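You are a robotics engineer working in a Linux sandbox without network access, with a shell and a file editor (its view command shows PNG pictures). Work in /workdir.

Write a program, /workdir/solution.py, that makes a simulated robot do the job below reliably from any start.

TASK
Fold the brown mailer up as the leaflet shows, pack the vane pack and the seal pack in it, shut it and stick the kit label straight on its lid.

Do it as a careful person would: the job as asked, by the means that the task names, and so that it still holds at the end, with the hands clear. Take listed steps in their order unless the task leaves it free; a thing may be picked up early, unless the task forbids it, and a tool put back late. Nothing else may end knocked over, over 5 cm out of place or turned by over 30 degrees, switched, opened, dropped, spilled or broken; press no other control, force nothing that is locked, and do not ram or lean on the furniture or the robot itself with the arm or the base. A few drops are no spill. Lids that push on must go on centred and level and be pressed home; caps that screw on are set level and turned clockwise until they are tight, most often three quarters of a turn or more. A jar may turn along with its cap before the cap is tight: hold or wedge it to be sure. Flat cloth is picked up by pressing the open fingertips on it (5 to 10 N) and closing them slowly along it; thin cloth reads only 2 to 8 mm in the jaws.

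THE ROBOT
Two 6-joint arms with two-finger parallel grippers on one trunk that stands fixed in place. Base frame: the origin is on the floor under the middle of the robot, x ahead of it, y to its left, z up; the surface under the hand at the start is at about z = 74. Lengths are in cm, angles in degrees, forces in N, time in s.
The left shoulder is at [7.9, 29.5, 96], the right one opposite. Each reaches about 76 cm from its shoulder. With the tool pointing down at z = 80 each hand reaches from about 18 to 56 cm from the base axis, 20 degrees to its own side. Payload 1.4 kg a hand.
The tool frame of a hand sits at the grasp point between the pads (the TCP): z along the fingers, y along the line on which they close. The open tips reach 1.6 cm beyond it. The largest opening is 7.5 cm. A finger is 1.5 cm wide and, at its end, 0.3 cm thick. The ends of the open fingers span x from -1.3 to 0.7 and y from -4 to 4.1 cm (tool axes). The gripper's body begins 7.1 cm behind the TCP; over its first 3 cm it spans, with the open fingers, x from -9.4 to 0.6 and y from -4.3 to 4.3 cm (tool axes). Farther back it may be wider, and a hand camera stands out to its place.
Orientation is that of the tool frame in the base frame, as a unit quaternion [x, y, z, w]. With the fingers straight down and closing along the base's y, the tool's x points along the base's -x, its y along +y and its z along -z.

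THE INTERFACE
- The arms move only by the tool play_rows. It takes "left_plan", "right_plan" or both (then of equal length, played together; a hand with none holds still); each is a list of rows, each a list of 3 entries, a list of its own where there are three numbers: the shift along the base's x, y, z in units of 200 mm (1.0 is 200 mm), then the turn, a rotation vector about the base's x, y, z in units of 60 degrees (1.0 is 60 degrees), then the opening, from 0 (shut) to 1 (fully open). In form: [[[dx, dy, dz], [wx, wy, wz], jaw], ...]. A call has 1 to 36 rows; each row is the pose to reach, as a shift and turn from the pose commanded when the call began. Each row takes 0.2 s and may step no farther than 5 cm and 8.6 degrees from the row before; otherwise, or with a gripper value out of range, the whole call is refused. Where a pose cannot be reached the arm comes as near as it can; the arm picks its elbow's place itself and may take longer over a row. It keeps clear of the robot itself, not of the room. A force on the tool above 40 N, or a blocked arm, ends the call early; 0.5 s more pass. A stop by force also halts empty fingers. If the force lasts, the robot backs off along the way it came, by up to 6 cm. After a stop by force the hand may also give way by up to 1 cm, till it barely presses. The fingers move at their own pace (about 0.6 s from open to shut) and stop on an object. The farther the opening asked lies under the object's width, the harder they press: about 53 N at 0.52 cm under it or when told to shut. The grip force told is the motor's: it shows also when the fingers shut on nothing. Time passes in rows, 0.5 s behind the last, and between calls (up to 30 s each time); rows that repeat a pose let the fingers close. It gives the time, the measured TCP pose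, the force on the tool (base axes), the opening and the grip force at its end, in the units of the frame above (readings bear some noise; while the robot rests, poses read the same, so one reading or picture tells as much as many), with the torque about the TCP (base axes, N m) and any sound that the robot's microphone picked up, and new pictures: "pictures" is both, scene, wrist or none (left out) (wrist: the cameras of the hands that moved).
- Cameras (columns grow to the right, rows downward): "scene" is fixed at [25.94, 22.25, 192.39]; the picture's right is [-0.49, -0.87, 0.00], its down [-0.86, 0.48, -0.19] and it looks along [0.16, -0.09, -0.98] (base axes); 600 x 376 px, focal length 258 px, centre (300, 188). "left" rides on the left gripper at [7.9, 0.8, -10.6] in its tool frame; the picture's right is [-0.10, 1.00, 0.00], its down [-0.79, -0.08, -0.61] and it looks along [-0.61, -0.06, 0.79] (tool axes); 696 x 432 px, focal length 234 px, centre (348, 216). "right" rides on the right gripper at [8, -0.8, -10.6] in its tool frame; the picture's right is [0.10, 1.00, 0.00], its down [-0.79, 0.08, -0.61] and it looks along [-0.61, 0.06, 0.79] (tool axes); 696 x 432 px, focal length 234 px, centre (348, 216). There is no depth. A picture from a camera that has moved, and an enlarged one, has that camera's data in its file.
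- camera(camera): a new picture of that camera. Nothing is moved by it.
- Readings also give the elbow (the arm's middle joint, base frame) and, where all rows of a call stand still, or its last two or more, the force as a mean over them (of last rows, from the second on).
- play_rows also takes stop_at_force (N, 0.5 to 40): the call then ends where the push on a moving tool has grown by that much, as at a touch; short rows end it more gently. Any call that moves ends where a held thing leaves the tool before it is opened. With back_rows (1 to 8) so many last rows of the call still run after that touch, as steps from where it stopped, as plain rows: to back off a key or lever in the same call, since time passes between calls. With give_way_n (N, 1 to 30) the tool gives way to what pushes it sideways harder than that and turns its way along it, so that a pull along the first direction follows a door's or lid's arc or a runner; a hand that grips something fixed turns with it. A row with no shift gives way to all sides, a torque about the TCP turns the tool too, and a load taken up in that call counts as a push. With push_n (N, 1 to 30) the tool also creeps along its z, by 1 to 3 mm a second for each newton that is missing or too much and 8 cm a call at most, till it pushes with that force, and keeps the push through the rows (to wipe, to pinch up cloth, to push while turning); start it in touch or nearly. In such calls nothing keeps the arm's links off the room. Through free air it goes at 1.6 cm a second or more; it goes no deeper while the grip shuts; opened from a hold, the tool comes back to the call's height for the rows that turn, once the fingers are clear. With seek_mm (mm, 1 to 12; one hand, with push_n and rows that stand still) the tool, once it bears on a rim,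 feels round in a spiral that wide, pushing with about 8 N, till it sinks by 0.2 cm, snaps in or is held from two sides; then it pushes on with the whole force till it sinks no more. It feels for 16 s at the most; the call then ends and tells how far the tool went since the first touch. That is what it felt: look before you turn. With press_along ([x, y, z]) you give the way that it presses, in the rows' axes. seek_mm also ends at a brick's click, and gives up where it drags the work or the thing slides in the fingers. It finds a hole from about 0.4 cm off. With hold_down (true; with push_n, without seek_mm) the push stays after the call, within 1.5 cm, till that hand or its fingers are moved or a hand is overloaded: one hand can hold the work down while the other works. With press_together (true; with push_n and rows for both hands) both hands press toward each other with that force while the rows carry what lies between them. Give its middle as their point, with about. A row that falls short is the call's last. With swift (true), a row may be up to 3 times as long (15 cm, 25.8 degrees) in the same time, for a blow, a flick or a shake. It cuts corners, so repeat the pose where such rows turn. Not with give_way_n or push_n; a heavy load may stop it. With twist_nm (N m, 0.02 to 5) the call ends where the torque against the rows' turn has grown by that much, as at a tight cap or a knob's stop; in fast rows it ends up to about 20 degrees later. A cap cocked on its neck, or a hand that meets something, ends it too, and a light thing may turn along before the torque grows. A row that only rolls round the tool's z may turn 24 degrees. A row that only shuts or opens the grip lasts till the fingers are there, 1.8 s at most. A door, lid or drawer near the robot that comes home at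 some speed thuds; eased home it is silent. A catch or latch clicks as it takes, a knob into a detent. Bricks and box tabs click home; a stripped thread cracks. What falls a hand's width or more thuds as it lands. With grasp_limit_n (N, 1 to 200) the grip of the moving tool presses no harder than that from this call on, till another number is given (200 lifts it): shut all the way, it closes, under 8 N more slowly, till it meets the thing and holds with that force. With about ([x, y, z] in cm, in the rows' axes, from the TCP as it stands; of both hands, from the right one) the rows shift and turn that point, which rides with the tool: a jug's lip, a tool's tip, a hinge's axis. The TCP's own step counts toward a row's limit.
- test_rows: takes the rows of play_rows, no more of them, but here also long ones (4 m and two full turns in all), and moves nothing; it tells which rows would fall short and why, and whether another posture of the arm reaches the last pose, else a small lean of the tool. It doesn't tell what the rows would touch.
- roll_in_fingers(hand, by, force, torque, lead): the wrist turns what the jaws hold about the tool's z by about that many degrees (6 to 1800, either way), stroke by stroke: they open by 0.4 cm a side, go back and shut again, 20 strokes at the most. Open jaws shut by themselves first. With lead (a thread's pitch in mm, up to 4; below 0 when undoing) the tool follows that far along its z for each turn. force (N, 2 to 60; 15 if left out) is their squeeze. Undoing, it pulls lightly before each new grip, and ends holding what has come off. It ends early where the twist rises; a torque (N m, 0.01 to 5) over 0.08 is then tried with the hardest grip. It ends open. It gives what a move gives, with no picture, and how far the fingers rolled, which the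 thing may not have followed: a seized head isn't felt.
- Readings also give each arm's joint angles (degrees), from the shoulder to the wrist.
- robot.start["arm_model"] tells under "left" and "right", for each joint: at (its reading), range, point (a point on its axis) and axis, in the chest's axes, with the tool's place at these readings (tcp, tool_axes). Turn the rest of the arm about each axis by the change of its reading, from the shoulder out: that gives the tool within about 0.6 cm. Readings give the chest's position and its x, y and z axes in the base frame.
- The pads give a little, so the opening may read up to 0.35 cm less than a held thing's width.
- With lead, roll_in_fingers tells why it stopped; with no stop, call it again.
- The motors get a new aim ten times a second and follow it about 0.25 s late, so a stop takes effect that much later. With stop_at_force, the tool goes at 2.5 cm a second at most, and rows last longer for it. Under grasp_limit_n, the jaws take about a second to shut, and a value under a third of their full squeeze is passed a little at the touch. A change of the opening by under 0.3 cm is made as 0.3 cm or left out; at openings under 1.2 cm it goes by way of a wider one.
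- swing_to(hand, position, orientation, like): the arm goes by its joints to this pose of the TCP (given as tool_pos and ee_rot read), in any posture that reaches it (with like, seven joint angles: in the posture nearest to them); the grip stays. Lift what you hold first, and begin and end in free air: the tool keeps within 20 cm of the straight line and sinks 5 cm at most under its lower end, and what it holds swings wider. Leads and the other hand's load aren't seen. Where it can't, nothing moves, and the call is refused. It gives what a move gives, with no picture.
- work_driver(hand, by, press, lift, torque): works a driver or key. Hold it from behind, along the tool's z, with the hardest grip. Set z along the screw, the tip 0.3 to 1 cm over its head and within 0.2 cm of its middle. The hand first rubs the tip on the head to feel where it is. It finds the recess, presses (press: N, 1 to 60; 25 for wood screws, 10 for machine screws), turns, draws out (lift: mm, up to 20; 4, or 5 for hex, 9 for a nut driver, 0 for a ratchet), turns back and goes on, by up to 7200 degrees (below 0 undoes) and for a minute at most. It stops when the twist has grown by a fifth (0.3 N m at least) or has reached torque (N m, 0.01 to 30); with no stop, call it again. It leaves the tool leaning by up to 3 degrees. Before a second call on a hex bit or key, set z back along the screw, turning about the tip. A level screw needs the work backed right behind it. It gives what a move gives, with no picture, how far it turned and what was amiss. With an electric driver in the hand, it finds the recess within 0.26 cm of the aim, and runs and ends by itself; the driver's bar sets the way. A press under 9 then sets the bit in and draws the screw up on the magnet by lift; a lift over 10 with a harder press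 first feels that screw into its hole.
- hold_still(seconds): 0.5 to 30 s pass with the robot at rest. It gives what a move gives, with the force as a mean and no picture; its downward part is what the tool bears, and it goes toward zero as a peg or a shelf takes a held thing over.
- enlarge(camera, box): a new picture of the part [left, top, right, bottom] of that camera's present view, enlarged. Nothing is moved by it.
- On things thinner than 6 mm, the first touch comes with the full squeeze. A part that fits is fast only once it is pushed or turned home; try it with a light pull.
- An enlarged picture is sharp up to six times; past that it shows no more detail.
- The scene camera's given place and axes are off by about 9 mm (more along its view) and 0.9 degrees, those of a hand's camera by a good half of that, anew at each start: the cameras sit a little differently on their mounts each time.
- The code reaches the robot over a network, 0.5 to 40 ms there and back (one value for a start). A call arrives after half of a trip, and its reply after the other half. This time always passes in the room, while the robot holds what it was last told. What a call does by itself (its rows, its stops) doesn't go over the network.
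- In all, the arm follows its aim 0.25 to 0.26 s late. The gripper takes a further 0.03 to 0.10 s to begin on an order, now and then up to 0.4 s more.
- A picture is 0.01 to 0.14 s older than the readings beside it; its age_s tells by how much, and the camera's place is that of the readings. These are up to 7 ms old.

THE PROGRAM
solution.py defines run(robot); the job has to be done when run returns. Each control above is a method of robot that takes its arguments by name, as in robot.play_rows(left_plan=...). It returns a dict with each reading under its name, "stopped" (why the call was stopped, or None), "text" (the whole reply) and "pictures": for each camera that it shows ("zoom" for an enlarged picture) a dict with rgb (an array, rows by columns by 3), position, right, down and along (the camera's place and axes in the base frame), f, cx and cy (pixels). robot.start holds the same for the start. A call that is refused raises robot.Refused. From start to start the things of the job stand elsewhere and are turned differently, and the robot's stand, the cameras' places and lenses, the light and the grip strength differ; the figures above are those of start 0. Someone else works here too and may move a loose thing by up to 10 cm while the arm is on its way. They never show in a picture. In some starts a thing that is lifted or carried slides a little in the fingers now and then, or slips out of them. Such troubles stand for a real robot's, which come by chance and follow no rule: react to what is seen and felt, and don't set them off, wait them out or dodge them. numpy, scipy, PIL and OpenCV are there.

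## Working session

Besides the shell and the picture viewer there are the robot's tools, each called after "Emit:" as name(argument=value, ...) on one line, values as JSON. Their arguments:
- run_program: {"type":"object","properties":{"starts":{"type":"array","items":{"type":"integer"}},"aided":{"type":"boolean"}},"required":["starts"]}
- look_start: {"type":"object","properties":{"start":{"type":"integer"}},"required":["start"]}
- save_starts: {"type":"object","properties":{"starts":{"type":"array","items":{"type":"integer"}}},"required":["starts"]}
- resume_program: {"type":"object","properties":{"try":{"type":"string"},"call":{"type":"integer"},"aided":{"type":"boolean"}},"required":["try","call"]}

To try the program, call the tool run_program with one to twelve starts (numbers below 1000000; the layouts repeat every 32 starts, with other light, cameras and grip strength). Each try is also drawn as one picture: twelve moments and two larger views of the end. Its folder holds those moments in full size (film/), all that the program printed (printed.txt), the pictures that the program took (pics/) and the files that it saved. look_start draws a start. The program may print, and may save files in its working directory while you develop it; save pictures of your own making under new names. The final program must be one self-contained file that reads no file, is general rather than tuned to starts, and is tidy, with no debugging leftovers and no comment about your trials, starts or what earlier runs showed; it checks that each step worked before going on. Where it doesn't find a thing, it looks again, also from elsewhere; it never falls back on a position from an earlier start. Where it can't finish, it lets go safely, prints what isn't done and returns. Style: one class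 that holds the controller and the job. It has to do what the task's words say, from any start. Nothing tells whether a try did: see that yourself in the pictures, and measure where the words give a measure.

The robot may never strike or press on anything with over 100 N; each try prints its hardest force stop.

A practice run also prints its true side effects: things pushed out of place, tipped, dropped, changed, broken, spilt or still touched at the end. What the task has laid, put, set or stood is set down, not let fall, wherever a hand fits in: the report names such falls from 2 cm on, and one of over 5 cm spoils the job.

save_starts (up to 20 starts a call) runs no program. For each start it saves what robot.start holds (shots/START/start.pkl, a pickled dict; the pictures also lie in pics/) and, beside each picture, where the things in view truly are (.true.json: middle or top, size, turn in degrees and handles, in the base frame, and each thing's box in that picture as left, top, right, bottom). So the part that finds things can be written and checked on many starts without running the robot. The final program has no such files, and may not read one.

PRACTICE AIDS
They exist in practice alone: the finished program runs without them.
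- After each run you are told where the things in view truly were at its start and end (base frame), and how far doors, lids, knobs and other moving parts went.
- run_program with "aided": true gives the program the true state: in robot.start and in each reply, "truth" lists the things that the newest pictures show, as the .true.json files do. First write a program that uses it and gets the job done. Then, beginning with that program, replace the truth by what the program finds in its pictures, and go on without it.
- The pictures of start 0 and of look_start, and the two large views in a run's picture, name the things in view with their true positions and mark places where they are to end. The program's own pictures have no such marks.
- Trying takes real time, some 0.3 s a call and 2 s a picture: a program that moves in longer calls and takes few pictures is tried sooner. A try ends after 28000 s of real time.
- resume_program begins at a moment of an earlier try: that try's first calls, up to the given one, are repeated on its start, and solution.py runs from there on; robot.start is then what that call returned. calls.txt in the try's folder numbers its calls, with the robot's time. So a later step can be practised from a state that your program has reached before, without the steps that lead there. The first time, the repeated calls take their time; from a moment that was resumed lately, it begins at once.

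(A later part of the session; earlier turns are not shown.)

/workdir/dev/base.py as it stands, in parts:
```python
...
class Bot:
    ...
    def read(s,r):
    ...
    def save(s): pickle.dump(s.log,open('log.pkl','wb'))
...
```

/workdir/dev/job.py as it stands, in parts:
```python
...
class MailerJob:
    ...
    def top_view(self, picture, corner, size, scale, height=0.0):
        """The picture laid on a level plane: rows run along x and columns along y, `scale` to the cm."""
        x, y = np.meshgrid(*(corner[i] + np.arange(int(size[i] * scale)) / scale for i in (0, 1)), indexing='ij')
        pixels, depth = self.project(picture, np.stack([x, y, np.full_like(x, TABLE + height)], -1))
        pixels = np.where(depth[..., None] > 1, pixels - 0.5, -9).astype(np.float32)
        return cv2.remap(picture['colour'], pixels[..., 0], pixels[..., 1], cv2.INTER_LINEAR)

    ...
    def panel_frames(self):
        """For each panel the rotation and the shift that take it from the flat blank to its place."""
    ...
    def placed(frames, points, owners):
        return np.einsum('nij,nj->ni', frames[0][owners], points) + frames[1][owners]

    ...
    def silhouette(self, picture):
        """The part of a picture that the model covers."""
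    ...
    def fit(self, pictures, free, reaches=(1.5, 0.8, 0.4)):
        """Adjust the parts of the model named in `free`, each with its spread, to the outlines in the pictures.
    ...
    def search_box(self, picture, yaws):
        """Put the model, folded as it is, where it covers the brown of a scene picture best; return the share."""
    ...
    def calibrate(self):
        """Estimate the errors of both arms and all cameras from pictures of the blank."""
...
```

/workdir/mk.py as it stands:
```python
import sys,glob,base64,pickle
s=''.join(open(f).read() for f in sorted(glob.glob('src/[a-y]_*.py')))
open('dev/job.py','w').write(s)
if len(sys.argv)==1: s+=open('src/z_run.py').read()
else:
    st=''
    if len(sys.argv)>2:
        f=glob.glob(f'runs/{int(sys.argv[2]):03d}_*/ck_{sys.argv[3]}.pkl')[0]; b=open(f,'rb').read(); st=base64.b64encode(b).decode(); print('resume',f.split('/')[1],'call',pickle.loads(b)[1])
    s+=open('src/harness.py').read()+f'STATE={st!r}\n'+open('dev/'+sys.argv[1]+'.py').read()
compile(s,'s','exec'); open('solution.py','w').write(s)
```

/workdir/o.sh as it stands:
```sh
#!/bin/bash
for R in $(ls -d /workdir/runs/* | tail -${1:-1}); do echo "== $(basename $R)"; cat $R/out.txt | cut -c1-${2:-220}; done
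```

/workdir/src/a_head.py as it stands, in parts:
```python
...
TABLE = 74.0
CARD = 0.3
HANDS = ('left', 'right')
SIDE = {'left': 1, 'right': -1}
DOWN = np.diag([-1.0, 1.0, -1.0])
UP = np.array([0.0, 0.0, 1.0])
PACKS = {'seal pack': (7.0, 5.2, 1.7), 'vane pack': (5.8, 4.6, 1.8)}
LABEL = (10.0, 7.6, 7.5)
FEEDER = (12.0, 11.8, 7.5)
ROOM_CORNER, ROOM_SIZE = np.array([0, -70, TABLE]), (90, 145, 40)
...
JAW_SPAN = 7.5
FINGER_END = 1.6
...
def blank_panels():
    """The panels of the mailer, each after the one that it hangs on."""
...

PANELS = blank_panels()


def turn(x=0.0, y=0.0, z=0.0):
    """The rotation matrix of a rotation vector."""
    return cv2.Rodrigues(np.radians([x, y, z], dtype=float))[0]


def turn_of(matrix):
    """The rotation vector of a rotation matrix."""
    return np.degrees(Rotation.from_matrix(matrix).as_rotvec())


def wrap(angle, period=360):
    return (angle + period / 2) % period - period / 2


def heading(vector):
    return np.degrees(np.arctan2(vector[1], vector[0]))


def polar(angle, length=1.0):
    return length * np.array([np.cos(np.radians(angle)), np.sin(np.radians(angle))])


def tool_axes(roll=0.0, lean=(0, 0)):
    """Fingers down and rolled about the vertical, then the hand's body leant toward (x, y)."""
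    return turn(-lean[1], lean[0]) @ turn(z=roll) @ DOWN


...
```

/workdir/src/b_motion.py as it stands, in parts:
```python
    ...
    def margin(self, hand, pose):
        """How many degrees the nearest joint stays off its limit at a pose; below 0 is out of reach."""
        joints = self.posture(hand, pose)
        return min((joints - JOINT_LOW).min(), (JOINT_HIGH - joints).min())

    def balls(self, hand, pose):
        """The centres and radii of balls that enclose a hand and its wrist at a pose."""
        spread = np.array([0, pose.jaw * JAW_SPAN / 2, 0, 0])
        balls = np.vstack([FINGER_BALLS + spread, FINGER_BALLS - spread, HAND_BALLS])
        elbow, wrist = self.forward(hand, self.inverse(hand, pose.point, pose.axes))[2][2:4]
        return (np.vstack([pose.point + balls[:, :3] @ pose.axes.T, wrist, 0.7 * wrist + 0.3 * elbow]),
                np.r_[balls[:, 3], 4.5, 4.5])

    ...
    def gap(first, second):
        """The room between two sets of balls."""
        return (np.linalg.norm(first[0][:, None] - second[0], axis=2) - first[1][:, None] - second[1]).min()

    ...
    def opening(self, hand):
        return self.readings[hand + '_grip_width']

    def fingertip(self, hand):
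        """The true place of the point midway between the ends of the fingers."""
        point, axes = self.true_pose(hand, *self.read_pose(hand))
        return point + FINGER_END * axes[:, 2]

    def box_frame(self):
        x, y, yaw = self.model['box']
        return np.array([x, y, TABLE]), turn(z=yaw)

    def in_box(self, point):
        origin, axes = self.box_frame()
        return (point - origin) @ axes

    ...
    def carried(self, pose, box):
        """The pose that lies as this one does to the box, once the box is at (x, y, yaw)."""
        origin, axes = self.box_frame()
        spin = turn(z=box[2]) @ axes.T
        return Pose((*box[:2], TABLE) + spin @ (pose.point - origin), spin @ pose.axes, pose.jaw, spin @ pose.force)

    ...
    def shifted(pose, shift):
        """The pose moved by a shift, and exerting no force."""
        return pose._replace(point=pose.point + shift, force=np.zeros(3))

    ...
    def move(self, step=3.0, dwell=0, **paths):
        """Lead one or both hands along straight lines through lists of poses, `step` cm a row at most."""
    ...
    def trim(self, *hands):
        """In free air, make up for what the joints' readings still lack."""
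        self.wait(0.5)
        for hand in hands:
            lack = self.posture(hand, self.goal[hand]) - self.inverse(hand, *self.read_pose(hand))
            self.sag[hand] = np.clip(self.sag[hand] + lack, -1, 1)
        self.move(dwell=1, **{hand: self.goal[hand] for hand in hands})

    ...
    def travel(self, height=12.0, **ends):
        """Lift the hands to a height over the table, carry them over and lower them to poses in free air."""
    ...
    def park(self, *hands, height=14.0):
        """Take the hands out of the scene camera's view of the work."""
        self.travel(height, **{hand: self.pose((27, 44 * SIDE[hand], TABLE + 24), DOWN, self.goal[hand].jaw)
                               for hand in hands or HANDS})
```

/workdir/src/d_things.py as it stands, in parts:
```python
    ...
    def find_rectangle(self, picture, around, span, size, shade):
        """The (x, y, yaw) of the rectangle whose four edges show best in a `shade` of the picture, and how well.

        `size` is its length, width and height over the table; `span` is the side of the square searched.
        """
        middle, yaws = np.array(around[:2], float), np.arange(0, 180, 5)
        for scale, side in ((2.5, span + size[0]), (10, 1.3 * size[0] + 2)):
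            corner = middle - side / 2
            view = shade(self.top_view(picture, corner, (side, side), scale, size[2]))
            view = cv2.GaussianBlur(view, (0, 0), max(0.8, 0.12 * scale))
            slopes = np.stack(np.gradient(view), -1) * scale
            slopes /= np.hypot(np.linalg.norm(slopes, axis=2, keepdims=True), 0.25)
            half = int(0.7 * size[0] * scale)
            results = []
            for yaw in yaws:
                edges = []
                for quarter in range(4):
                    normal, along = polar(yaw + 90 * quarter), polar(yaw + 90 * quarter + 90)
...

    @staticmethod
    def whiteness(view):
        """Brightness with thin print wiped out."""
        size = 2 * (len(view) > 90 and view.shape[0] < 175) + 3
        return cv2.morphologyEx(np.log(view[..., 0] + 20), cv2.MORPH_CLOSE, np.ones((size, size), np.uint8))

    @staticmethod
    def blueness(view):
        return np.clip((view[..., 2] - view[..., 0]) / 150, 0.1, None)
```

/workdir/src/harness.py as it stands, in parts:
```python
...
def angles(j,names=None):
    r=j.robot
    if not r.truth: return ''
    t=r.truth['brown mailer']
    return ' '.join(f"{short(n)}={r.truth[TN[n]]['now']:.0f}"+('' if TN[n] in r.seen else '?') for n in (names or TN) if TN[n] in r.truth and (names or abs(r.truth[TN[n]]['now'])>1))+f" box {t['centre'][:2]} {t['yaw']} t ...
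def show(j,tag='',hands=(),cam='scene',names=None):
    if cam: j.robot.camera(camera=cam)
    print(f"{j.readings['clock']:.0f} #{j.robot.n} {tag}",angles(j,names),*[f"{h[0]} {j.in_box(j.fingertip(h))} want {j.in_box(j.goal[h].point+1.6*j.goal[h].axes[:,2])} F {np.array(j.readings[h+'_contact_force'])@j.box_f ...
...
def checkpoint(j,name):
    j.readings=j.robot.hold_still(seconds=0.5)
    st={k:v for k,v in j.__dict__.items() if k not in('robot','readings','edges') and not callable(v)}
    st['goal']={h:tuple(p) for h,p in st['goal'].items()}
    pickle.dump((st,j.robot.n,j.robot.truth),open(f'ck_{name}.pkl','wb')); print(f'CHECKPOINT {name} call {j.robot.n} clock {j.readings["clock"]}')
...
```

```bash
cd /workdir && python - <<'E'
s=open('src/d_things.py').read()
s=s[:s.index("    @staticmethod\n    def whiteness")]
s=s.replace("""            view = cv2.GaussianBlur(view,""","""            view = cv2.morphologyEx(view, cv2.MORPH_CLOSE, np.ones((2 * int(0.25 * scale) + 3,) * 2, np.uint8))
            view = cv2.GaussianBlur(view,""")
s+='''    @staticmethod
    def whiteness(view):
        return np.log(view[..., 0] + 20)

    @staticmethod
    def blueness(view):
        return np.clip((view[..., 2] - view[..., 0]) / 150, 0.1, None)

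    def spot(self, name, picture, around, span):
        """Note where a pack or the label lies, if it shows in the picture; return whether it does."""
        shade = self.blueness if name == 'vane pack' else self.whiteness
        place, score = self.find_rectangle(picture, around, span, PACKS.get(name, LABEL), shade)
        if score < 0.5:
            return False
        if name == 'label':
            view = self.top_view(picture, place[:2] - 11, (22, 22), 1, LABEL[2]).mean(2)
            dark = np.argwhere(view < 0.4 * np.percentile(view, 90)) - 11
            if len(dark) < 30:
                return False
            place[2] = wrap(place[2] + 180 * (dark.mean(0) @ polar(place[2]) < 0))
        self.things[name] = place
        self.map_room()
        return True

    def find(self, name):
        """Find a pack or the label: from above, and if need be with a hand's camera from several places."""
        hand = 'right' if name == 'label' else 'left'
        side = SIDE[hand]
        middle = np.array([44, 31 * side, TABLE])
        if self.spot(name, self.picture('scene', middle, 66), middle, 56):
            return
        for x, y, roll in ((27, 22, 20), (29, 46, -20), (40, 28, 0), (30, 34, 60)):
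            self.travel(20, **{hand: self.pose((x, y * side, TABLE + 24), tool_axes(roll * side), 1.0)})
            if any(self.spot(name, picture, middle, 56)
                   for picture in (self.picture(hand), self.picture('scene', middle, 66))):
                return
        raise RuntimeError(f'the {name} is not to be seen')

    def find_backdrop(self):
        """Mark what stands along the back of the table: all that lies behind the first edge seen there."""
        picture = self.picture('scene')
        masked = dict(picture, colour=self.silhouette(picture).astype(np.float32))
        view, known = (self.top_view(source, ROOM_CORNER, ROOM_SIZE, 1) for source in (picture, masked))
        edges = np.linalg.norm(np.gradient(view, axis=0), axis=2) > 0.07 * np.median(view)
        cells = np.moveaxis(np.indices(ROOM_SIZE[:2]), 0, -1) + ROOM_CORNER[:2]
        edges &= (distance_transform_edt(known < 0.5) > 2.5) & (cells[..., 0] > 56)
        for name, place in self.things.items():
            middle = place[:2] + polar(place[2], 3.3 * (name == 'label'))
            edges &= np.linalg.norm(cells - middle, axis=2) > (7 if name in PACKS else 13)
        edges = cv2.morphologyEx(edges.astype(np.uint8), cv2.MORPH_OPEN, np.ones((1, 3), np.uint8))
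        self.backdrop = (np.cumsum(edges, 0) > 0) & (np.abs(cells[..., 1]) < 45)
        self.map_room()

    def map_room(self):
        """Work out, for each cubic centimetre over the table, how far it is from all but the mailer."""
        cells = np.moveaxis(np.indices(ROOM_SIZE), 0, -1) + (*ROOM_CORNER[:2], 0)
        x, z = cells[..., 0], cells[..., 2]
        taken = self.backdrop[..., None] | (x <= 7) | ((x <= 16) & (z >= 6) & (z <= 17))
        for name, place in self.things.items():
            local = (cells - (*place[:2], 0)) @ turn(z=place[2])
            blocks = [(0, PACKS[name])] if name in PACKS else [(0, LABEL), (3.3, FEEDER)]
            for ahead, size in blocks:
                taken |= (np.abs(local - (ahead, 0, 0)) <= np.array(size) * (0.5, 0.5, 1) + 0.3).all(-1)
        self.room = distance_transform_edt(~taken) - distance_transform_edt(taken)

    def room_at(self, points):
        return map_coordinates(self.room, np.moveaxis(points - ROOM_CORNER, -1, 0), order=1, mode='nearest')

    def survey(self):
        """Find all things on the table."""
        self.park()
        self.calibrate()
        self.park()
        for name in (*PACKS, 'label'):
            self.find(name)
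        self.find_backdrop()
'''
open('src/d_things.py','w').write(s)
E
cat > src/e_slide.py <<'E'

    # ------------------------------------------------------------------ sliding the mailer

    def look(self, *hands, creases=()):
        """Fit the box's place, and the angles of some creases, anew; return how far the box was off."""
        before = self.model['box'].copy()
        free = {'box': (1, 1, 3), **{name: 12 for name in creases}}
        pictures = [self.picture('scene', self.box_frame()[0], 66)] + [self.picture(hand) for hand in hands]
        self.matched = self.fit(pictures, free, (2.0, 1.0, 0.5, 0.3))
        if sum(self.matched.values()) < 0.3 * len(self.edges[0]) * self.flat_share():
            self.park()
            self.search_box(self.picture('scene'), before[2] + np.arange(-60, 61, 4))
            self.matched = self.fit([self.picture('scene', self.box_frame()[0], 66)], free, (2.5, 1.2, 0.6, 0.3))
        return np.linalg.norm((self.model['box'] - before) * (1, 1, 0.2))

    def flat_share(self):
        return np.mean(self.placed(self.panel_frames(), self.edges[0], self.edges[2])[:, 2] < TABLE + 1) * 0.5

    def card_points(self):
        """Points along the edges of the mailer as it stands."""
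        return self.placed(self.panel_frames(), self.edges[0][::3], self.edges[2][::3])

    def card_room(self, boxes):
        """How far the mailer would be from other things at each of an array of places (x, y, yaw)."""
        local = self.in_box(self.card_points())
        flat = (boxes[..., 0] + 1j * boxes[..., 1])[..., None] + \
            np.exp(1j * np.radians(boxes[..., 2:])) * (local[:, 0] + 1j * local[:, 1])
        return self.room_at(np.stack([flat.real, flat.imag, np.broadcast_to(local[:, 2] + TABLE, flat.shape)], -1)).min(-1)

    def next_stop(self, goal):
        """The end of the next straight slide on the best way for the mailer to a goal."""
        pitch, middle = np.array([2, 2, 7.5]), np.array([8, 16, 0])
        cells = np.moveaxis(np.indices((17, 33, 48)), 0, -1)
        boxes = goal + (cells - middle) * pitch
        remote = np.maximum(np.abs(boxes[..., :2] - (39, 0)) - (5, 9), 0).sum(-1)
        toll = 1 + 6 * np.maximum(2.5 - self.card_room(boxes), 0) ** 2 + (remote / 5) ** 2
        to_go = np.full(toll.shape, np.inf)
        to_go[tuple(middle)] = 0
        cross = np.abs(np.indices((3, 3, 3)) - 1).sum(0) <= 1
        for _ in range(90):
            to_go = np.minimum(to_go, toll + minimum_filter(to_go, footprint=cross, mode='wrap'))
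        moves = boxes - self.model['box']
        moves[..., 2] = wrap(moves[..., 2])
        near = np.abs(moves[..., 2]) <= 55
        start = (self.model['box'] - goal) / pitch + middle
        line = start + np.linspace(0.1, 1, 12)[:, None, None] * moves[near] / pitch
        effort = map_coordinates(toll, np.moveaxis(line, -1, 0), order=1, mode='grid-wrap').mean(0)
        return self.model['box'] + moves[near][(to_go[near] + (effort - 0.6) * np.abs(moves[near] / pitch).sum(1)).argmin()]

    def press_poses(self, hand, box):
        """For spots on the flat card, the easiest way to press there while the box goes to a place.

        Each is (ease, the pose now, the pose at the end).
        """
        origin, axes = self.box_frame()
        raised = self.card_points()
        raised = raised[raised[:, 2] > TABLE + 1.5]
        spots = [(x, y) for x in (-7, -3.5, 0, 3.5, 7) for y in (-3.5, 0, 3.5)]
        for name, (x, y) in (('front', (0, -9)), ('back', (0, 9)), ('left outer', (-12.5, 0)), ('right outer', (12.5, 0))):
            if self.model[name][0] < 10:
                spots += [(x, along) if x else (along, y) for along in ((-4, 0, 4) if x else (-7, -3.5, 0, 3.5, 7))]
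        options = []
        for spot in spots:
            tip, ways = origin + axes @ (*spot, CARD), []
            home = heading(self.mount[hand] - tip)
            for roll, aside, lean in ((0, -25, 20), (0, -10, 34), (-35, -10, 34), (0, -60, 25), (-35, 30, 25), (35, 30, 25)):
                first = self.pose(tip, tool_axes(roll * SIDE[hand], polar(home + aside * SIDE[hand], lean)))
                last = self.pose(self.carried(self.pose(tip, DOWN), box).point - FINGER_END * UP, first.axes)
                ease = min(self.ease(hand, first), self.ease(hand, last), 3 - 0.01 * len(ways))
                if len(raised) and ease > 0:
                    ease = min(ease, *(self.gap(self.balls(hand, pose), (raised, np.zeros(len(raised))))
                                       for pose in (first, self.carried_back(last, box))))
                ways.append((ease, first, last))
            options.append(max(ways, key=lambda way: way[0]))
        return options

    def carried_back(self, pose, box):
        now, self.model['box'] = self.model['box'], box
        pose = self.carried(pose, now)
        self.model['box'] = now
        return pose

    def slide(self, box):
        """Press a fingertip of each hand on the mailer and slide it straight to a place."""
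        options = [[(ease, first, [self.balls(hand, pose) for pose in (first, last)])
                    for ease, first, last in self.press_poses(hand, box)] for hand in HANDS]
        origin = self.box_frame()[0]

        def merit(pair):
            (left_ease, left, left_balls), (right_ease, right, right_balls) = pair
            return (min(left_ease, right_ease, *(self.gap(*balls) - 1 for balls in zip(left_balls, right_balls)))
                    - 0.25 * abs(np.linalg.norm(left.point - right.point) - 18)
                    - 0.1 * np.linalg.norm((left.point + right.point) / 2 - origin))

        pair = max(((left, right) for left in options[0] for right in options[1]), key=merit)
        firsts = {hand: option[1] for hand, option in zip(HANDS, pair)}
        self.travel(self.top() + 3, **{hand: self.shifted(first, 2 * UP) for hand, first in firsts.items()})
        stops, paths = np.linspace(self.model['box'], box, 9), {}
        for hand, first in firsts.items():
            tip = self.pose(first.point + FINGER_END * first.axes[:, 2], DOWN)
            tips = np.array([self.carried(tip, stop).point - FINGER_END * UP for stop in stops])
            ways = np.gradient(tips, axis=0)
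            ways /= np.maximum(np.linalg.norm(ways, axis=1, keepdims=True), 0.1)
            paths[hand] = [self.pose(tip, first.axes, force=5 * way - 12 * UP) for tip, way in zip(tips, ways)]
        self.move(step=0.6, **{hand: first._replace(force=-12 * UP) for hand, first in firsts.items()})
        self.move(step=1.2, dwell=1, **paths)
        self.move(step=1.2, **{hand: [path[-1]._replace(force=-6 * UP), self.shifted(path[-1], 2 * UP)]
                               for hand, path in paths.items()})
        self.model['box'] = box

    def top(self):
        """The height of the mailer's highest point over the table."""
        return self.card_points()[:, 2].max() - TABLE

    def slide_to(self, goal):
        """Bring the mailer to a place (x, y, yaw), clear of the other things."""
        for _ in range(10):
            miss = goal - self.model['box']
            if np.linalg.norm(miss[:2]) < 1.2 and abs(wrap(miss[2])) < 4:
                return
            self.slide(self.next_stop(goal))
            self.look()
        raise RuntimeError('the mailer does not follow the fingers')
E
cat > src/f_packs.py <<'E'

    # ------------------------------------------------------------------ the packs

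    def pack_pose(self, place, lean, height=0.0):
        """The left hand's pose, open across the width of a pack that lies at (x, y, yaw)."""
        return self.pose((*place[:2], TABLE + height + 0.5), turn(z=place[2]) @ tool_axes(0, lean), 1.0)

    def pull_nearer(self, name):
        """Draw a pack toward the left arm with a fingertip on its top."""
        tip = np.array([*self.things[name][:2], TABLE + PACKS[name][2]])
        home = heading(self.mount['left'] - tip)
        axes, pull = tool_axes(home + 180, polar(home, 38)), np.r_[polar(home, 8), 0]
        self.travel(left=self.pose(tip + 2 * UP, axes))
        self.move(step=0.7, left=[self.pose(tip + shift, axes, force=-6 * UP) for shift in (0, pull)]
                  + [self.pose(tip + pull + 3 * UP, axes)])
        self.things[name][:2] += pull[:2]

    def pick_pack(self, name, leans):
        """Grip a pack with one of the leans, the easiest; return that lean."""
        for _ in range(5):
            place = self.things.pop(name)
            self.map_room()
            grips = [(place + (0, 0, flip), lean) for lean in leans for flip in (0, 180)]
            eases = [min(self.margin('left', self.pack_pose(*grip, height)) for height in (0, 7)) for grip in grips]
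            place, lean = grips[np.argmax(np.minimum(eases, 12))]
            self.things[name] = place
            if max(eases) < 2:
                self.pull_nearer(name)
                self.park('left')
                self.find(name)
                continue
            self.travel(left=self.pack_pose(place, lean, 7))
            self.trim('left')
            if not self.spot(name, self.picture('left'), place, 24):
                self.park('left')
                self.find(name)
                continue
            miss = self.things[name] - place
            miss[2] = wrap(miss[2], 180)
            if np.linalg.norm(miss * (1, 1, 0.2)) > 3:
                continue
            grip = self.pack_pose(place + miss, lean)
            self.move(step=1.5, left=[self.shifted(grip, 3 * UP), grip])
            self.move(dwell=4, left=grip._replace(jaw=0.0))
            if abs(self.opening('left') - PACKS[name][1]) < 0.6:
                return lean
            self.move(dwell=2, left=grip)
            self.move(left=self.shifted(grip, 7 * UP))
        raise RuntimeError(f'the {name} cannot be gripped')

    def set_pack_down(self, name, pose, height):
        """Carry the gripped pack at a height over the table, set it down at a pose and let go."""
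        pose = pose._replace(jaw=0.0)
        self.travel(height, left=self.shifted(pose, 1.5 * UP))
        self.move(step=0.6, left=self.shifted(pose, -0.1 * UP))
        loose = pose._replace(jaw=(PACKS[name][1] + 1.2) / JAW_SPAN)
        self.move(dwell=3, left=loose)
        self.move(step=2, left=self.shifted(loose, 7 * UP))

    def clear_packs(self):
        """Put the packs aside, so that the blank has room to be turned."""
        for name in sorted(PACKS, key=lambda name: -self.things[name][1]):
            if self.things[name][1] > 50:
                continue
            lean = self.pick_pack(name, [(along, across) for across in (0, -8, 8) for along in (0, -15, 15, -30, 30)])
            del self.things[name]
            self.map_room()
            places = [np.array([x, 54.0, 0]) for x in range(28, 46, 2)]
            place = max(places, key=lambda place: min(self.room_at(np.array([[*place[:2], TABLE]]))[0], 7.5))
            self.things[name] = place
            self.set_pack_down(name, self.pack_pose(place, lean), 5)
            self.map_room()
E
cat > dev/x4.py <<'E'
def experiment(j):
    T=j.robot.truth
    j.survey(); print(j.things, j.model['box'])
    Image.fromarray(np.uint8(np.clip(j.room[::-1,::-1,0]*25,0,255))).resize((435,270)).save('room.png')
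    j.clear_packs(); show(j,'packs'); print([T[n]['centre'] for n in PACKS])
    sl=j.slide; lk=j.look
    def slide(b): print('slide',j.model['box'],'->',b); sl(b)
    def look(*a,**k): r=lk(*a,**k); print('  look',round(r,1),j.model['box'],sum(j.matched.values()),angles(j)); return r
    j.slide=slide; j.look=look
    j.slide_to(np.array([38,5,-10.]))
    checkpoint(j,'C')
E
python mk.py x4
```

```text
(no output)
```

Emit:
run_program(starts=[5,12], aided=true)

```text
start 5: the program ran to its end; ended at 253 s after 170 calls; force stops 0; side effects: none; picture: runs/029_start5/film.png
truly, at the start (base frame, cm): brown mailer middle [38.9, -1.4, 74.1], turned -93.0 degrees; vane pack middle [37.3, 35.7, 74.9], turned -81.0 degrees; brown mailer inside top [39.3, -1.4, 74.3], turned -93.0 degrees; seal pack middle [53.7, 22.4, 74.8], turned 74.0 degrees; kit label middle [55.7, -31.2, 81.5], turned -119.0 degrees; brown mailer right front ear middle [29.1, -13.2, 74.1], turned to -0.0 degrees (shut 90.0, open 0.0); brown mailer right outer wall middle [38.3, -14.4, 74.1], turned to 0.0 degrees (shut 90.0, open 0.0); brown mailer right wall top middle [38.2, -18.0, 74.1], turned to 0.0 degrees (shut 90.0, open 0.0); brown mailer front wall middle [29.6, -0.9, 74.1], turned to 0.0 degrees (shut 90.0, open 0.0); brown mailer right inner wall middle [38.0, -21.5, 74.1], turned to 0.0 degrees (shut 90.0, open 0.0); brown mailer right back ear middle [47.6, -14.0, 74.1], turned to 0.0 degrees (shut 90.0, open 0.0); brown mailer back wall middle [48.3, -1.8, 74.1], turned to -0.0 degrees (shut 90.0, open 0.0); brown mailer left front ear middle [30.2, 11.3, 74.1], turned to -0.0 degrees (shut 90.0, open 0.0); brown mailer left outer wall middle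 [39.5, 11.7, 74.1], turned to 0.0 degrees (shut 90.0, open 0.0); brown mailer right lid wing middle [57.1, -13.3, 74.1], turned to 0.0 degrees (shut 90.0, open 0.0); brown mailer lid middle [57.5, -2.2, 74.1], turned to -0.0 degrees (shut 90.0, open 0.0)
truly, at the end (base frame, cm): brown mailer middle [38.6, 5.3, 74.2], turned -26.0 degrees; vane pack middle [28.6, 54.2, 74.9], turned -180.0 degrees; brown mailer inside top [38.8, 5.6, 74.3], turned -26.0 degrees; seal pack middle [39.9, 54.2, 74.8], turned 1.0 degrees; kit label middle [55.7, -31.2, 81.5], turned -119.0 degrees; brown mailer left lid wing middle [36.8, 27.0, 74.2], turned to 0.6 degrees (shut 90.0, open 0.0); brown mailer left back ear middle [31.6, 19.0, 74.2], turned to 0.5 degrees (shut 90.0, open 0.0); brown mailer tuck flap middle [50.6, 30.0, 74.2], turned to 0.0 degrees (shut 90.0, open 0.0); brown mailer lid middle [46.7, 22.0, 74.1], turned to 0.0 degrees (shut 90.0, open 0.0); brown mailer left inner wall middle [20.4, 14.1, 74.2], turned to -0.0 degrees (shut 90.0, open 0.0); label feeder middle [58.6, -32.8, 77.7], turned -119.0 degrees; brown mailer left wall top middle [23.6, 12.6, 74.2], turned to -0.1 degrees (shut 90.0, open 0.0); brown mailer left outer wall middle [26.8, 11.0, 74.2], turned to 0.1 degrees (shut 90.0, open 0.0); brown mailer back wall middle [42.7, 13.7, 74.2], turned to -0.0 degrees (shut 90.0, open 0.0)
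truly, parts that move: brown mailer right front ear turns from 90 (shut) to 0 (open) degrees: -0 at the start, -0 to 0.5 on the way, 0.5 at the end; brown mailer right outer wall turns from 90 (shut) to 0 (open) degrees: 0 at the start, 0 to 0.2 on the way, 0 at the end; brown mailer right wall top turns from 90 (shut) to 0 (open) degrees: 0 at the start, -0.1 to 0 on the way, -0 at the end; brown mailer front wall turns from 90 (shut) to 0 (open) degrees: 0 at the start, 0 to 0.1 on the way, 0 at the end; brown mailer right inner wall turns from 90 (shut) to 0 (open) degrees: 0 at the start, 0 to 0 on the way, -0 at the end; brown mailer right back ear turns from 90 (shut) to 0 (open) degrees: 0 at the start, 0 to 0.6 on the way, 0.6 at the end; brown mailer back wall turns from 90 (shut) to 0 (open) degrees: -0 at the start, -0 to -0 on the way, -0 at the end; brown mailer left front ear turns from 90 (shut) to 0 (open) degrees: -0 at the start, -0 to 1.2 on the way, 1.1 at the end

start 12: the program ran to its end; ended at 114 s after 78 calls; force stops 0; side effects: none; picture: runs/029_start12/film.png
truly, at the start (base frame, cm): brown mailer middle [40.5, 12.7, 74.1], turned 106.0 degrees; vane pack middle [61.4, 30.2, 74.9], turned 91.0 degrees; brown mailer inside top [40.1, 12.6, 74.3], turned 106.0 degrees; seal pack middle [43.7, 44.6, 74.8], turned -40.0 degrees; kit label middle [38.1, -24.8, 81.5], turned -85.0 degrees; brown mailer left lid wing middle [25.6, -3.1, 74.1], turned to 0.0 degrees (shut 90.0, open 0.0); brown mailer left back ear middle [35.0, -1.6, 74.1], turned to 0.0 degrees (shut 90.0, open 0.0); brown mailer lid middle [22.6, 7.6, 74.1], turned to -0.0 degrees (shut 90.0, open 0.0); brown mailer back wall middle [31.5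, 10.2, 74.1], turned to -0.0 degrees (shut 90.0, open 0.0); brown mailer tuck flap middle [14.1, 5.2, 74.1], turned to -0.0 degrees (shut 90.0, open 0.0); brown mailer left outer wall middle [44.1, 0.1, 74.1], turned to 0.0 degrees (shut 90.0, open 0.0); brown mailer left wall top middle [45.1, -3.3, 74.1], turned to 0.0 degrees (shut 90.0, open 0.0); brown mailer left inner wall middle [46.1, -6.7, 74.1], turned to 0.0 degrees (shut 90.0, open 0.0); label feeder middle [41.4, -24.5, 77.7], turned -85.0 degrees; brown mailer right lid wing middle [19.5, 18.3, 74.1], turned to 0.0 degrees (shut 90.0, open 0.0); brown mailer right back ear middle [28.2, 22.0, 74.1], turned to 0.0 degrees (shut 90.0, open 0.0)
truly, at the end (base frame, cm): brown mailer middle [42.0, 7.5, 74.2], turned 73.0 degrees; vane pack middle [39.5, 53.9, 74.9], turned -178.0 degrees; brown mailer inside top [41.6, 7.6, 74.3], turned 73.0 degrees; seal pack middle [27.3, 54.3, 74.8], turned 0.0 degrees; kit label middle [38.1, -24.8, 81.5], turned -85.0 degrees; brown mailer back wall middle [33.0, 10.3, 74.2], turned to -0.0 degrees (shut 90.0, open 0.0); brown mailer left front ear middle [47.2, -6.9, 74.2], turned to 0.0 degrees (shut 90.0, open 0.0); brown mailer left outer wall middle [38.1, -5.0, 74.2], turned to 0.0 degrees (shut 90.0, open 0.0); brown mailer lid middle [24.2, 13.0, 74.2], turned to 0.0 degrees (shut 90.0, open 0.0); brown mailer left wall top middle [37.1, -8.4, 74.2], turned to 0.0 degrees (shut 90.0, open 0.0); brown mailer right back ear middle [36.8, 22.0, 74.2], turned to 0.4 degrees (shut 90.0, open 0.0); brown mailer left inner wall middle [36.0, -11.8, 74.2], turned to 0.0 degrees (shut 90.0, open 0.0); brown mailer front wall middle [50.9, 4.7, 74.2], turned to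 0.1 degrees (shut 90.0, open 0.0); brown mailer right lid wing middle [27.4, 23.7, 74.2], turned to 0.1 degrees (shut 90.0, open 0.0); brown mailer left back ear middle [29.5, -1.4, 74.2], turned to 0.7 degrees (shut 90.0, open 0.0); brown mailer left lid wing middle [20.8, 2.4, 74.2], turned to 0.6 degrees (shut 90.0, open 0.0)
truly, parts that move: brown mailer left lid wing turns from 90 (shut) to 0 (open) degrees: 0 at the start, 0 to 0.6 on the way, 0.6 at the end; brown mailer left back ear turns from 90 (shut) to 0 (open) degrees: 0 at the start, 0 to 0.7 on the way, 0.7 at the end; brown mailer lid turns from 90 (shut) to 0 (open) degrees: -0 at the start, -0 to 0.1 on the way, 0 at the end; brown mailer back wall turns from 90 (shut) to 0 (open) degrees: -0 at the start, -0 to -0 on the way, -0 at the end; brown mailer tuck flap turns from 90 (shut) to 0 (open) degrees: -0 at the start, -0 to -0 on the way, -0 at the end; brown mailer left outer wall turns from 90 (shut) to 0 (open) degrees: 0 at the start, 0 to 0 on the way, 0 at the end; brown mailer left wall top turns from 90 (shut) to 0 (open) degrees: 0 at the start, 0 to 0 on the way, 0 at the end; brown mailer left inner wall turns from 90 (shut) to 0 (open) degrees: 0 at the start, 0 to 0 on the way, 0 at the end
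```

```bash
cd /workdir && ./o.sh 2
```

```text
== 029_start12
{'seal pack': array([ 44.05,  44.35, 140.  ]), 'vane pack': array([61.53, 29.93, 90.5 ]), 'label': array([ 38.1, -25. ,   4.5])} [ 40.74  12.5  105.67]
84 #65 packs  box [40.5, 12.7] 106.0 tilt 0
[[27.3, 54.3, 74.8], [39.5, 53.9, 74.9]]
slide [ 40.74  12.5  105.67] -> [40.   7.  57.5]
  look 7.6 [42.17 10.22 90.35] 224  box [42.0, 10.4] 91.0 tilt 0
slide [42.17 10.22 90.35] -> [40.   5.  42.5]
   >> stopped in row 18 (right hand): the arm was blocked (hand on something outside); the commanded pose is now the measured one
.py", line 788, in slide_to
    self.slide(self.next_stop(goal))
    ~~~~~~~~~~^^^^^^^^^^^^^^^^^^^^^^
  File "solution.py", line 920, in slide
    def slide(b): print('slide',j.model['box'],'->',b); sl(b)
                                                        ~~^^^
  File "solution.py", line 773, in slide
    self.move(step=1.2, dwell=1, **paths)
    ~~~~~~~~~^^^^^^^^^^^^^^^^^^^^^^^^^^^^
  File "solution.py", line 262, in move
    self.play({hand: poses[1:] + poses[-1:] * dwell for hand, poses in rows.items()})
    ~~~~~~~~~^^^^^^^^^^^^^^^^^^^^^^^^^^^^^^^^^^^^^^^^^^^^^^^^^^^^^^^^^^^^^^^^^^^^^^^^
  File "solution.py", line 276, in play
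    raise RuntimeError(f'a move was cut short ({self.readings["stopped"] or "out of reach"})')
RuntimeError: a move was cut short (stopped in row 18 (right hand): the arm was blocked (hand on something outside); the commanded pose is now the measured one)

real 96 cpu 14
== 029_start5
{'seal pack': array([53.35, 22.55, 74.  ]), 'vane pack': array([ 36.83,  35.63, 100.  ]), 'label': array([ 55.6, -31.1, -28. ])} [ 38.68  -1.35 -92.32]
111 #82 packs  box [38.9, -1.4] -93.0 tilt 0
[[39.9, 54.2, 74.8], [28.6, 54.2, 74.9]]
slide [ 38.68  -1.35 -92.32] -> [ 36.   -1.  -92.5]
  look 2.0 [ 38.01  -1.2  -91.21] 166  box [38.2, -1.2] -92.0 tilt 0
slide [ 38.01  -1.2  -91.21] -> [ 36.   -1.  -92.5]
  look 1.7 [ 37.65  -1.08 -91.71] 147  box [37.9, -1.1] -92.0 tilt 0
slide [ 37.65  -1.08 -91.71] -> [ 36.   -1.  -92.5]
  look 1.3 [ 37.29  -1.1  -91.34] 184  box [37.5, -1.1] -92.0 tilt 0
slide [ 37.29  -1.1  -91.34] -> [ 34.  -1. -40.]
  look 4.5 [ 34.73  -1.61 -62.06] 253  box [35.0, -1.6] -62.0 tilt 0
slide [ 34.73  -1.61 -62.06] -> [ 38.   5. -10.]
  look 4.0 [ 37.94   5.12 -30.23] 244  box [38.2, 5.1] -30.0 tilt 0
slide [ 37.94   5.12 -30.23] -> [ 38.   5. -10.]
  look 3.6 [ 37.97   5.3  -27.92] 245 lfe=1? box [38.2, 5.3] -28.0 tilt 0
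slide [ 37.97   5.3  -27.92] -> [ 38.   5. -10.]
  look 3.5 [ 38.05   5.26 -27.2 ] 246 lfe=1? box [38.3, 5.3] -27.0 tilt 0
slide [ 38.05   5.26 -27.2 ] -> [ 38.   5. -10.]
  look 3.3 [ 38.14   5.27 -26.44] 245 lfe=1? box [38.4, 5.3] -27.0 tilt 0
slide [ 38.14   5.27 -26.44] -> [ 38.   5. -10.]
  look 3.2 [ 38.21   5.24 -25.94] 244 lfe=1? box [38.5, 5.3] -26.0 tilt 0
slide [ 38.21   5.24 -25.94] -> [ 38.   5. -10.]
  look 3.2 [ 38.31   5.26 -25.65] 243 lfe=1? box [38.6, 5.3] -26.0 tilt 0
Traceback (most recent call last):
  File "solution.py", line 910, in run
    try: experiment(j)
         ~~~~~~~~~~^^^
  File "solution.py", line 923, in experiment
    j.slide_to(np.array([38,5,-10.]))
    ~~~~~~~~~~^^^^^^^^^^^^^^^^^^^^^^^
  File "solution.py", line 790, in slide_to
    raise RuntimeError('the mailer does not follow the fingers')
RuntimeError: the mailer does not follow the fingers

real 228 cpu 36
```

```bash
cd /workdir && python - <<'E'
s=open('src/e_slide.py').read()
s=s.replace("def slide(self, box):","def slide(self, box, N=12, F=5):").replace("force=5 * way - 12 * UP","force=F * way - N * UP").replace("force=-12 * UP","force=-N * UP").replace("force=-6 * UP","force=-N / 2 * UP")
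s=s.replace("""        self.move(step=1.2, dwell=1, **paths)
""","""        self.move(step=1.2, dwell=1, **paths)
        print('   lag', *[self.fingertip(h) - paths[h][-1].point - 1.6 * paths[h][-1].axes[:, 2] for h in HANDS], 'F', *[self.readings[h + '_contact_force'] for h in HANDS], [self.in_box(f.point)[:2] for f in firsts.values()])
""")
open('src/e_slide.py','w').write(s)
E
cat > dev/x5.py <<'E'
def experiment(j):
    j.survey(); j.clear_packs(); checkpoint(j,'packs')
    for N,F,d in ((12,12,(-2,3,25)),(6,6,(0,0,-25)),(6,6,(0,0,25)),(3,3,(0,0,-25)),(4,6,(0,0,25)),(6,6,(2,6,0)),(6,6,(0,-6,0))):
        g=j.model['box']+d
        j.slide(g,N,F); j.look(); print(N,F,d,'miss',j.model['box']-g)
E
python mk.py x5
```

```text
(no output)
```

Emit:
run_program(starts=[5], aided=true)

```text
start 5: the program ran to its end; ended at 169 s after 119 calls; force stops 0; side effects: none; picture: runs/030_start5/film.png
truly, at the start (base frame, cm): brown mailer middle [38.9, -1.4, 74.1], turned -93.0 degrees; vane pack middle [37.3, 35.7, 74.9], turned -81.0 degrees; brown mailer inside top [39.3, -1.4, 74.3], turned -93.0 degrees; seal pack middle [53.7, 22.4, 74.8], turned 74.0 degrees; kit label middle [55.7, -31.2, 81.5], turned -119.0 degrees; brown mailer right front ear middle [29.1, -13.2, 74.1], turned to -0.0 degrees (shut 90.0, open 0.0); brown mailer right outer wall middle [38.3, -14.4, 74.1], turned to 0.0 degrees (shut 90.0, open 0.0); brown mailer right wall top middle [38.2, -18.0, 74.1], turned to 0.0 degrees (shut 90.0, open 0.0); brown mailer front wall middle [29.6, -0.9, 74.1], turned to 0.0 degrees (shut 90.0, open 0.0); brown mailer right inner wall middle [38.0, -21.5, 74.1], turned to 0.0 degrees (shut 90.0, open 0.0); brown mailer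 right back ear middle [47.6, -14.0, 74.1], turned to 0.0 degrees (shut 90.0, open 0.0); brown mailer back wall middle [48.3, -1.8, 74.1], turned to -0.0 degrees (shut 90.0, open 0.0); brown mailer left front ear middle [30.2, 11.3, 74.1], turned to -0.0 degrees (shut 90.0, open 0.0); brown mailer left outer wall middle [39.5, 11.7, 74.1], turned to 0.0 degrees (shut 90.0, open 0.0); brown mailer right lid wing middle [57.1, -13.3, 74.1], turned to 0.0 degrees (shut 90.0, open 0.0); brown mailer lid middle [57.5, -2.2, 74.1], turned to -0.0 degrees (shut 90.0, open 0.0)
truly, at the end (base frame, cm): brown mailer middle [38.5, 5.7, 74.1], turned -61.0 degrees; vane pack middle [28.5, 54.1, 74.9], turned -180.0 degrees; brown mailer inside top [38.9, 5.9, 74.3], turned -61.0 degrees; seal pack middle [39.8, 54.2, 74.8], turned 0.0 degrees; kit label middle [55.7, -31.2, 81.5], turned -119.0 degrees; brown mailer back wall middle [46.7, 10.3, 74.1], turned to -0.0 degrees (shut 90.0, open 0.0); brown mailer front wall middle [30.3, 1.1, 74.2], turned to 0.0 degrees (shut 90.0, open 0.0); brown mailer right front ear middle [36.4, -9.5, 74.2], turned to 0.5 degrees (shut 90.0, open 0.0); brown mailer lid middle [54.8, 14.7, 74.2], turned to 0.0 degrees (shut 90.0, open 0.0); brown mailer right back ear middle [52.6, -0.5, 74.2], turned to 0.5 degrees (shut 90.0, open 0.0); brown mailer left back ear middle [40.7, 20.9, 74.2], turned to 0.5 degrees (shut 90.0, open 0.0); brown mailer left front ear middle [24.5, 11.9, 74.2], turned to 0.5 degrees (shut 90.0, open 0.0); brown mailer right outer wall middle [44.9, -5.8, 74.2], turned to 0.0 degrees (shut 90.0, open 0.0); brown mailer right lid wing middle [60.3, 5.1, 74.2], turned to 0.4 degrees (shut 90.0, open 0.0); brown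 mailer left outer wall middle [32.1, 17.1, 74.2], turned to 0.0 degrees (shut 90.0, open 0.0); brown mailer left lid wing middle [49.5, 24.5, 74.2], turned to 0.4 degrees (shut 90.0, open 0.0)
truly, parts that move: brown mailer right front ear turns from 90 (shut) to 0 (open) degrees: -0 at the start, -0 to 0.5 on the way, 0.5 at the end; brown mailer right outer wall turns from 90 (shut) to 0 (open) degrees: 0 at the start, 0 to 0.1 on the way, 0 at the end; brown mailer right wall top turns from 90 (shut) to 0 (open) degrees: 0 at the start, -0.1 to 0 on the way, 0 at the end; brown mailer front wall turns from 90 (shut) to 0 (open) degrees: 0 at the start, 0 to 0.2 on the way, 0 at the end; brown mailer right inner wall turns from 90 (shut) to 0 (open) degrees: 0 at the start, -0.1 to 0 on the way, -0 at the end; brown mailer right back ear turns from 90 (shut) to 0 (open) degrees: 0 at the start, 0 to 0.5 on the way, 0.5 at the end; brown mailer back wall turns from 90 (shut) to 0 (open) degrees: -0 at the start, -0 to -0 on the way, -0 at the end; brown mailer left front ear turns from 90 (shut) to 0 (open) degrees: -0 at the start, -0 to 0.5 on the way, 0.5 at the end
```

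```bash
cd /workdir && ./o.sh 1
```

```text
== 030_start5
CHECKPOINT packs call 65 clock 88.6
   lag [-1.24  2.31 -0.56] [ 3.45 -0.21  0.06] F [5.1, -4.5, 13.0] [-6.3, -2.2, 7.6] [array([-0.47,  8.73]), array([ 4.14, -8.77])]
12 12 (-2, 3, 25) miss [ 1.74  0.03 -5.32]
   lag [ 2.64 -1.04  0.4 ] [-1.47  0.61  0.17] F [-1.0, 0.4, 0.8] [2.1, -0.7, 4.9] [array([-7.53,  3.35]), array([ 7.39, -3.89])]
6 6 (0, 0, -25) miss [-2.04  1.63 17.9 ]
   lag [-1.12  0.2  -0.09] [ 0.27 -0.25  0.19] F [3.5, -2.0, 4.5] [-0.9, 2.8, 5.1] [array([-3.99,  8.76]), array([ 0.65, -8.82])]
6 6 (0, 0, 25) miss [ 0.02 -0.25 -9.91]
   lag [ 0.51 -0.81  0.17] [0.31 0.77 0.44] F [-7.2, 5.0, 3.2] [-1.4, -2.3, 2.7] [array([-4.04,  8.89]), array([ 0.68, -9.03])]
3 3 (0, 0, -25) miss [-0.13  2.15 18.95]
   lag [-0.87  0.42 -0.06] [ 0.67 -0.19  0.19] F [3.3, -2.8, 5.1] [-3.2, 2.3, 4.1] [array([-0.53,  8.85]), array([ 0.67, -8.92])]
4 6 (0, 0, 25) miss [  0.32  -0.01 -12.34]
   lag [-0.12  1.05 -0.12] [1.66 1.68 0.45] F [-1.1, -2.8, 5.8] [-0.6, -1.7, 3.3] [array([-0.54,  8.95]), array([ 0.67, -9.11])]
6 6 (2, 6, 0) miss [-0.31 -0.88 -1.99]
   lag [-0.65 -1.59  0.16] [-0.33 -0.54  0.06] F [4.7, -0.8, 0.7] [0.3, 3.6, 6.1] [array([-0.53,  8.86]), array([ 0.42, -9.35])]
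6 6 (0, -6, 0) miss [-0.03  1.35 -0.58]
real 163 cpu 18
```

```bash
cd /workdir && python - <<'E'
s=open('src/e_slide.py').read()
a=s.index("        spots = [(x, y) for x in (-7"); b=s.index("        options = []")
s=s[:a]+"""        spots = [(x * way, y) for name, x, y in PRESS_SPOTS for way, side in zip((-1, 1), HANDS)
                 if all(self.model[part][0] < 10 for part in lineage(name.format(side)))]
"""+s[b:]
s=s.replace("N=12, F=5","N=6, F=4.5")
s=s.replace("""                    - 0.25 * abs(np.linalg.norm(left.point - right.point) - 18)
""","""                    + 0.2 * min(np.linalg.norm(left.point - right.point), 29)
""").replace("3 - 0.01 * len(ways)","2 - 0.01 * len(ways)")
open('src/e_slide.py','w').write(s)
s=open('src/a_head.py').read()
s=s.replace("""PANELS = blank_panels()
""","""PANELS = blank_panels()

# Where a fingertip can take the card along (right half): near a panel's corner the table rubs least.
PRESS_SPOTS = (('bottom', 7, -3.5), ('bottom', 7, 3.5), ('front', 7.8, -10.7), ('back', 7.8, 10.7),
               ('lid', 7, 14.5), ('{} front ear', 12.4, -9), ('{} back ear', 12.4, 9),
               ('{} outer', 14, -4), ('{} outer', 14, 4))


def lineage(name):
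    \"\"\"A panel and all those between it and the bottom.\"\"\"
    return [name] + lineage(PANELS[name].parent) if PANELS[name].parent else []
""")
open('src/a_head.py','w').write(s)
E
cat > dev/x5.py <<'E'
def experiment(j):
    for N,F,d in ((6,4.5,(-2,3,45)),(6,4.5,(0,0,45)),(6,4.5,(0,0,-25)),(4,3,(0,0,25)),(9,7,(0,0,-45)),(6,4.5,(0,0,-45))):
        g=j.model['box']+d
        j.slide(g,N,F); j.look(); print(N,F,d,'miss',j.model['box']-g)
E
python mk.py x5 30 packs
```

```text
resume 030_start5 call 65
```

Emit:
resume_program(try="030_start5", call=65, aided=true)

```text
start 5: the program ran to its end; ended at 107 s after 9 calls; force stops 0; side effects: sk box front is still touched; sk box right front ear is still touched; sk box left dust is still touched; picture: runs/031_start5/film.png
truly, at the start (base frame, cm): brown mailer middle [38.9, -1.4, 74.1], turned -93.0 degrees; vane pack middle [37.3, 35.7, 74.9], turned -81.0 degrees; brown mailer inside top [39.3, -1.4, 74.3], turned -93.0 degrees; seal pack middle [53.7, 22.4, 74.8], turned 74.0 degrees; kit label middle [55.7, -31.2, 81.5], turned -119.0 degrees; brown mailer right front ear middle [29.1, -13.2, 74.1], turned to -0.0 degrees (shut 90.0, open 0.0); brown mailer right outer wall middle [38.3, -14.4, 74.1], turned to 0.0 degrees (shut 90.0, open 0.0); brown mailer right wall top middle [38.2, -18.0, 74.1], turned to 0.0 degrees (shut 90.0, open 0.0); brown mailer front wall middle [29.6, -0.9, 74.1], turned to 0.0 degrees (shut 90.0, open 0.0); brown mailer right inner wall middle [38.0, -21.5, 74.1], turned to 0.0 degrees (shut 90.0, open 0.0); brown mailer right back ear middle [47.6, -14.0, 74.1], turned to 0.0 degrees (shut 90.0, open 0.0); brown mailer back wall middle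 [48.3, -1.8, 74.1], turned to -0.0 degrees (shut 90.0, open 0.0); brown mailer left front ear middle [30.2, 11.3, 74.1], turned to -0.0 degrees (shut 90.0, open 0.0); brown mailer left outer wall middle [39.5, 11.7, 74.1], turned to 0.0 degrees (shut 90.0, open 0.0); brown mailer right lid wing middle [57.1, -13.3, 74.1], turned to 0.0 degrees (shut 90.0, open 0.0); brown mailer lid middle [57.5, -2.2, 74.1], turned to -0.0 degrees (shut 90.0, open 0.0)
truly, at the end (base frame, cm): brown mailer middle [38.5, 2.9, 74.2], turned -13.0 degrees; vane pack middle [28.5, 54.1, 74.9], turned -180.0 degrees; brown mailer inside top [38.6, 3.3, 74.3], turned -13.0 degrees; seal pack middle [39.8, 54.2, 74.8], turned 0.0 degrees; kit label middle [55.7, -31.2, 81.5], turned -119.0 degrees; brown mailer right front ear middle [48.4, -8.9, 74.2], turned to 0.0 degrees (shut 90.0, open 0.0); brown mailer left back ear middle [28.7, 14.7, 74.2], turned to 0.1 degrees (shut 90.0, open 0.0); brown mailer left lid wing middle [31.9, 23.6, 74.1], turned to 0.0 degrees (shut 90.0, open 0.0); brown mailer back wall middle [40.7, 12.1, 74.1], turned to -0.0 degrees (shut 90.0, open 0.0); brown mailer front wall middle [36.4, -6.2, 74.2], turned to 0.0 degrees (shut 90.0, open 0.0); brown mailer lid middle [42.7, 21.1, 74.1], turned to 0.0 degrees (shut 90.0, open 0.0); brown mailer right outer wall middle [51.3, 0.0, 74.2], turned to 0.0 degrees (shut 90.0, open 0.0); brown mailer right wall top middle [54.8, -0.8, 74.2], turned to 0.0 degrees (shut 90.0, open 0.0); brown mailer left outer wall middle [25.8, 5.8, 74.1], turned to 0.0 degrees (shut 90.0, open 0.0); brown mailer right inner wall middle [58.3, -1.6, 74.2], turned to 0.0 degrees (shut 90.0, open 0.0); brown mailer left wall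 top middle [22.3, 6.6, 74.2], turned to 0.2 degrees (shut 90.0, open 0.0)
truly, parts that move: brown mailer right front ear turns from 90 (shut) to 0 (open) degrees: -0 at the start, -0.1 to -0 on the way, 0 at the end; brown mailer right outer wall turns from 90 (shut) to 0 (open) degrees: 0 at the start, 0 to 0 on the way, 0 at the end; brown mailer right wall top turns from 90 (shut) to 0 (open) degrees: 0 at the start, 0 to 0 on the way, 0 at the end; brown mailer front wall turns from 90 (shut) to 0 (open) degrees: 0 at the start, 0 to 0 on the way, 0 at the end; brown mailer right inner wall turns from 90 (shut) to 0 (open) degrees: 0 at the start, 0 to 0 on the way, 0 at the end; brown mailer right back ear turns from 90 (shut) to 0 (open) degrees: 0 at the start, 0 to 0 on the way, 0 at the end; brown mailer back wall turns from 90 (shut) to 0 (open) degrees: -0 at the start, -0 to -0 on the way, -0 at the end; brown mailer left front ear turns from 90 (shut) to 0 (open) degrees: -0 at the start, -0 to -0 on the way, -0 at the end
```

```bash
cd /workdir && ./o.sh 1; ls runs | tail -2
```

```text
== 031_start5
   lag [-0.85 -0.16 -0.  ] [1.63 0.34 0.07] F [3.7, -0.8, 6.2] [-0.4, -1.4, 0.2] [array([-12.8 ,   8.63]), array([13.07, -8.91])]
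6 4.5 (-2, 3, 45) miss [ 1.13  0.41 -3.97]
   >> left hand out of reach, approached as far as the arm can: row 17 (row 17: the arm would meet the robot's body; short by 0.5 cm and 0.0 degrees)
Traceback (most recent call last):
  File "solution.py", line 919, in run
    try: experiment(j)
         ~~~~~~~~~~^^^
  File "solution.py", line 926, in experiment
    j.slide(g,N,F); j.look(); print(N,F,d,'miss',j.model['box']-g)
    ~~~~~~~^^^^^^^
  File "solution.py", line 781, in slide
    self.move(step=1.2, dwell=1, **paths)
    ~~~~~~~~~^^^^^^^^^^^^^^^^^^^^^^^^^^^^
  File "solution.py", line 272, in move
    self.play({hand: poses[1:] + poses[-1:] * dwell for hand, poses in rows.items()})
    ~~~~~~~~~^^^^^^^^^^^^^^^^^^^^^^^^^^^^^^^^^^^^^^^^^^^^^^^^^^^^^^^^^^^^^^^^^^^^^^^^
  File "solution.py", line 286, in play
    raise RuntimeError(f'a move was cut short ({self.readings["stopped"] or "out of reach"})')
RuntimeError: a move was cut short (out of reach)

real 28 cpu 2
030_start5
031_start5
```

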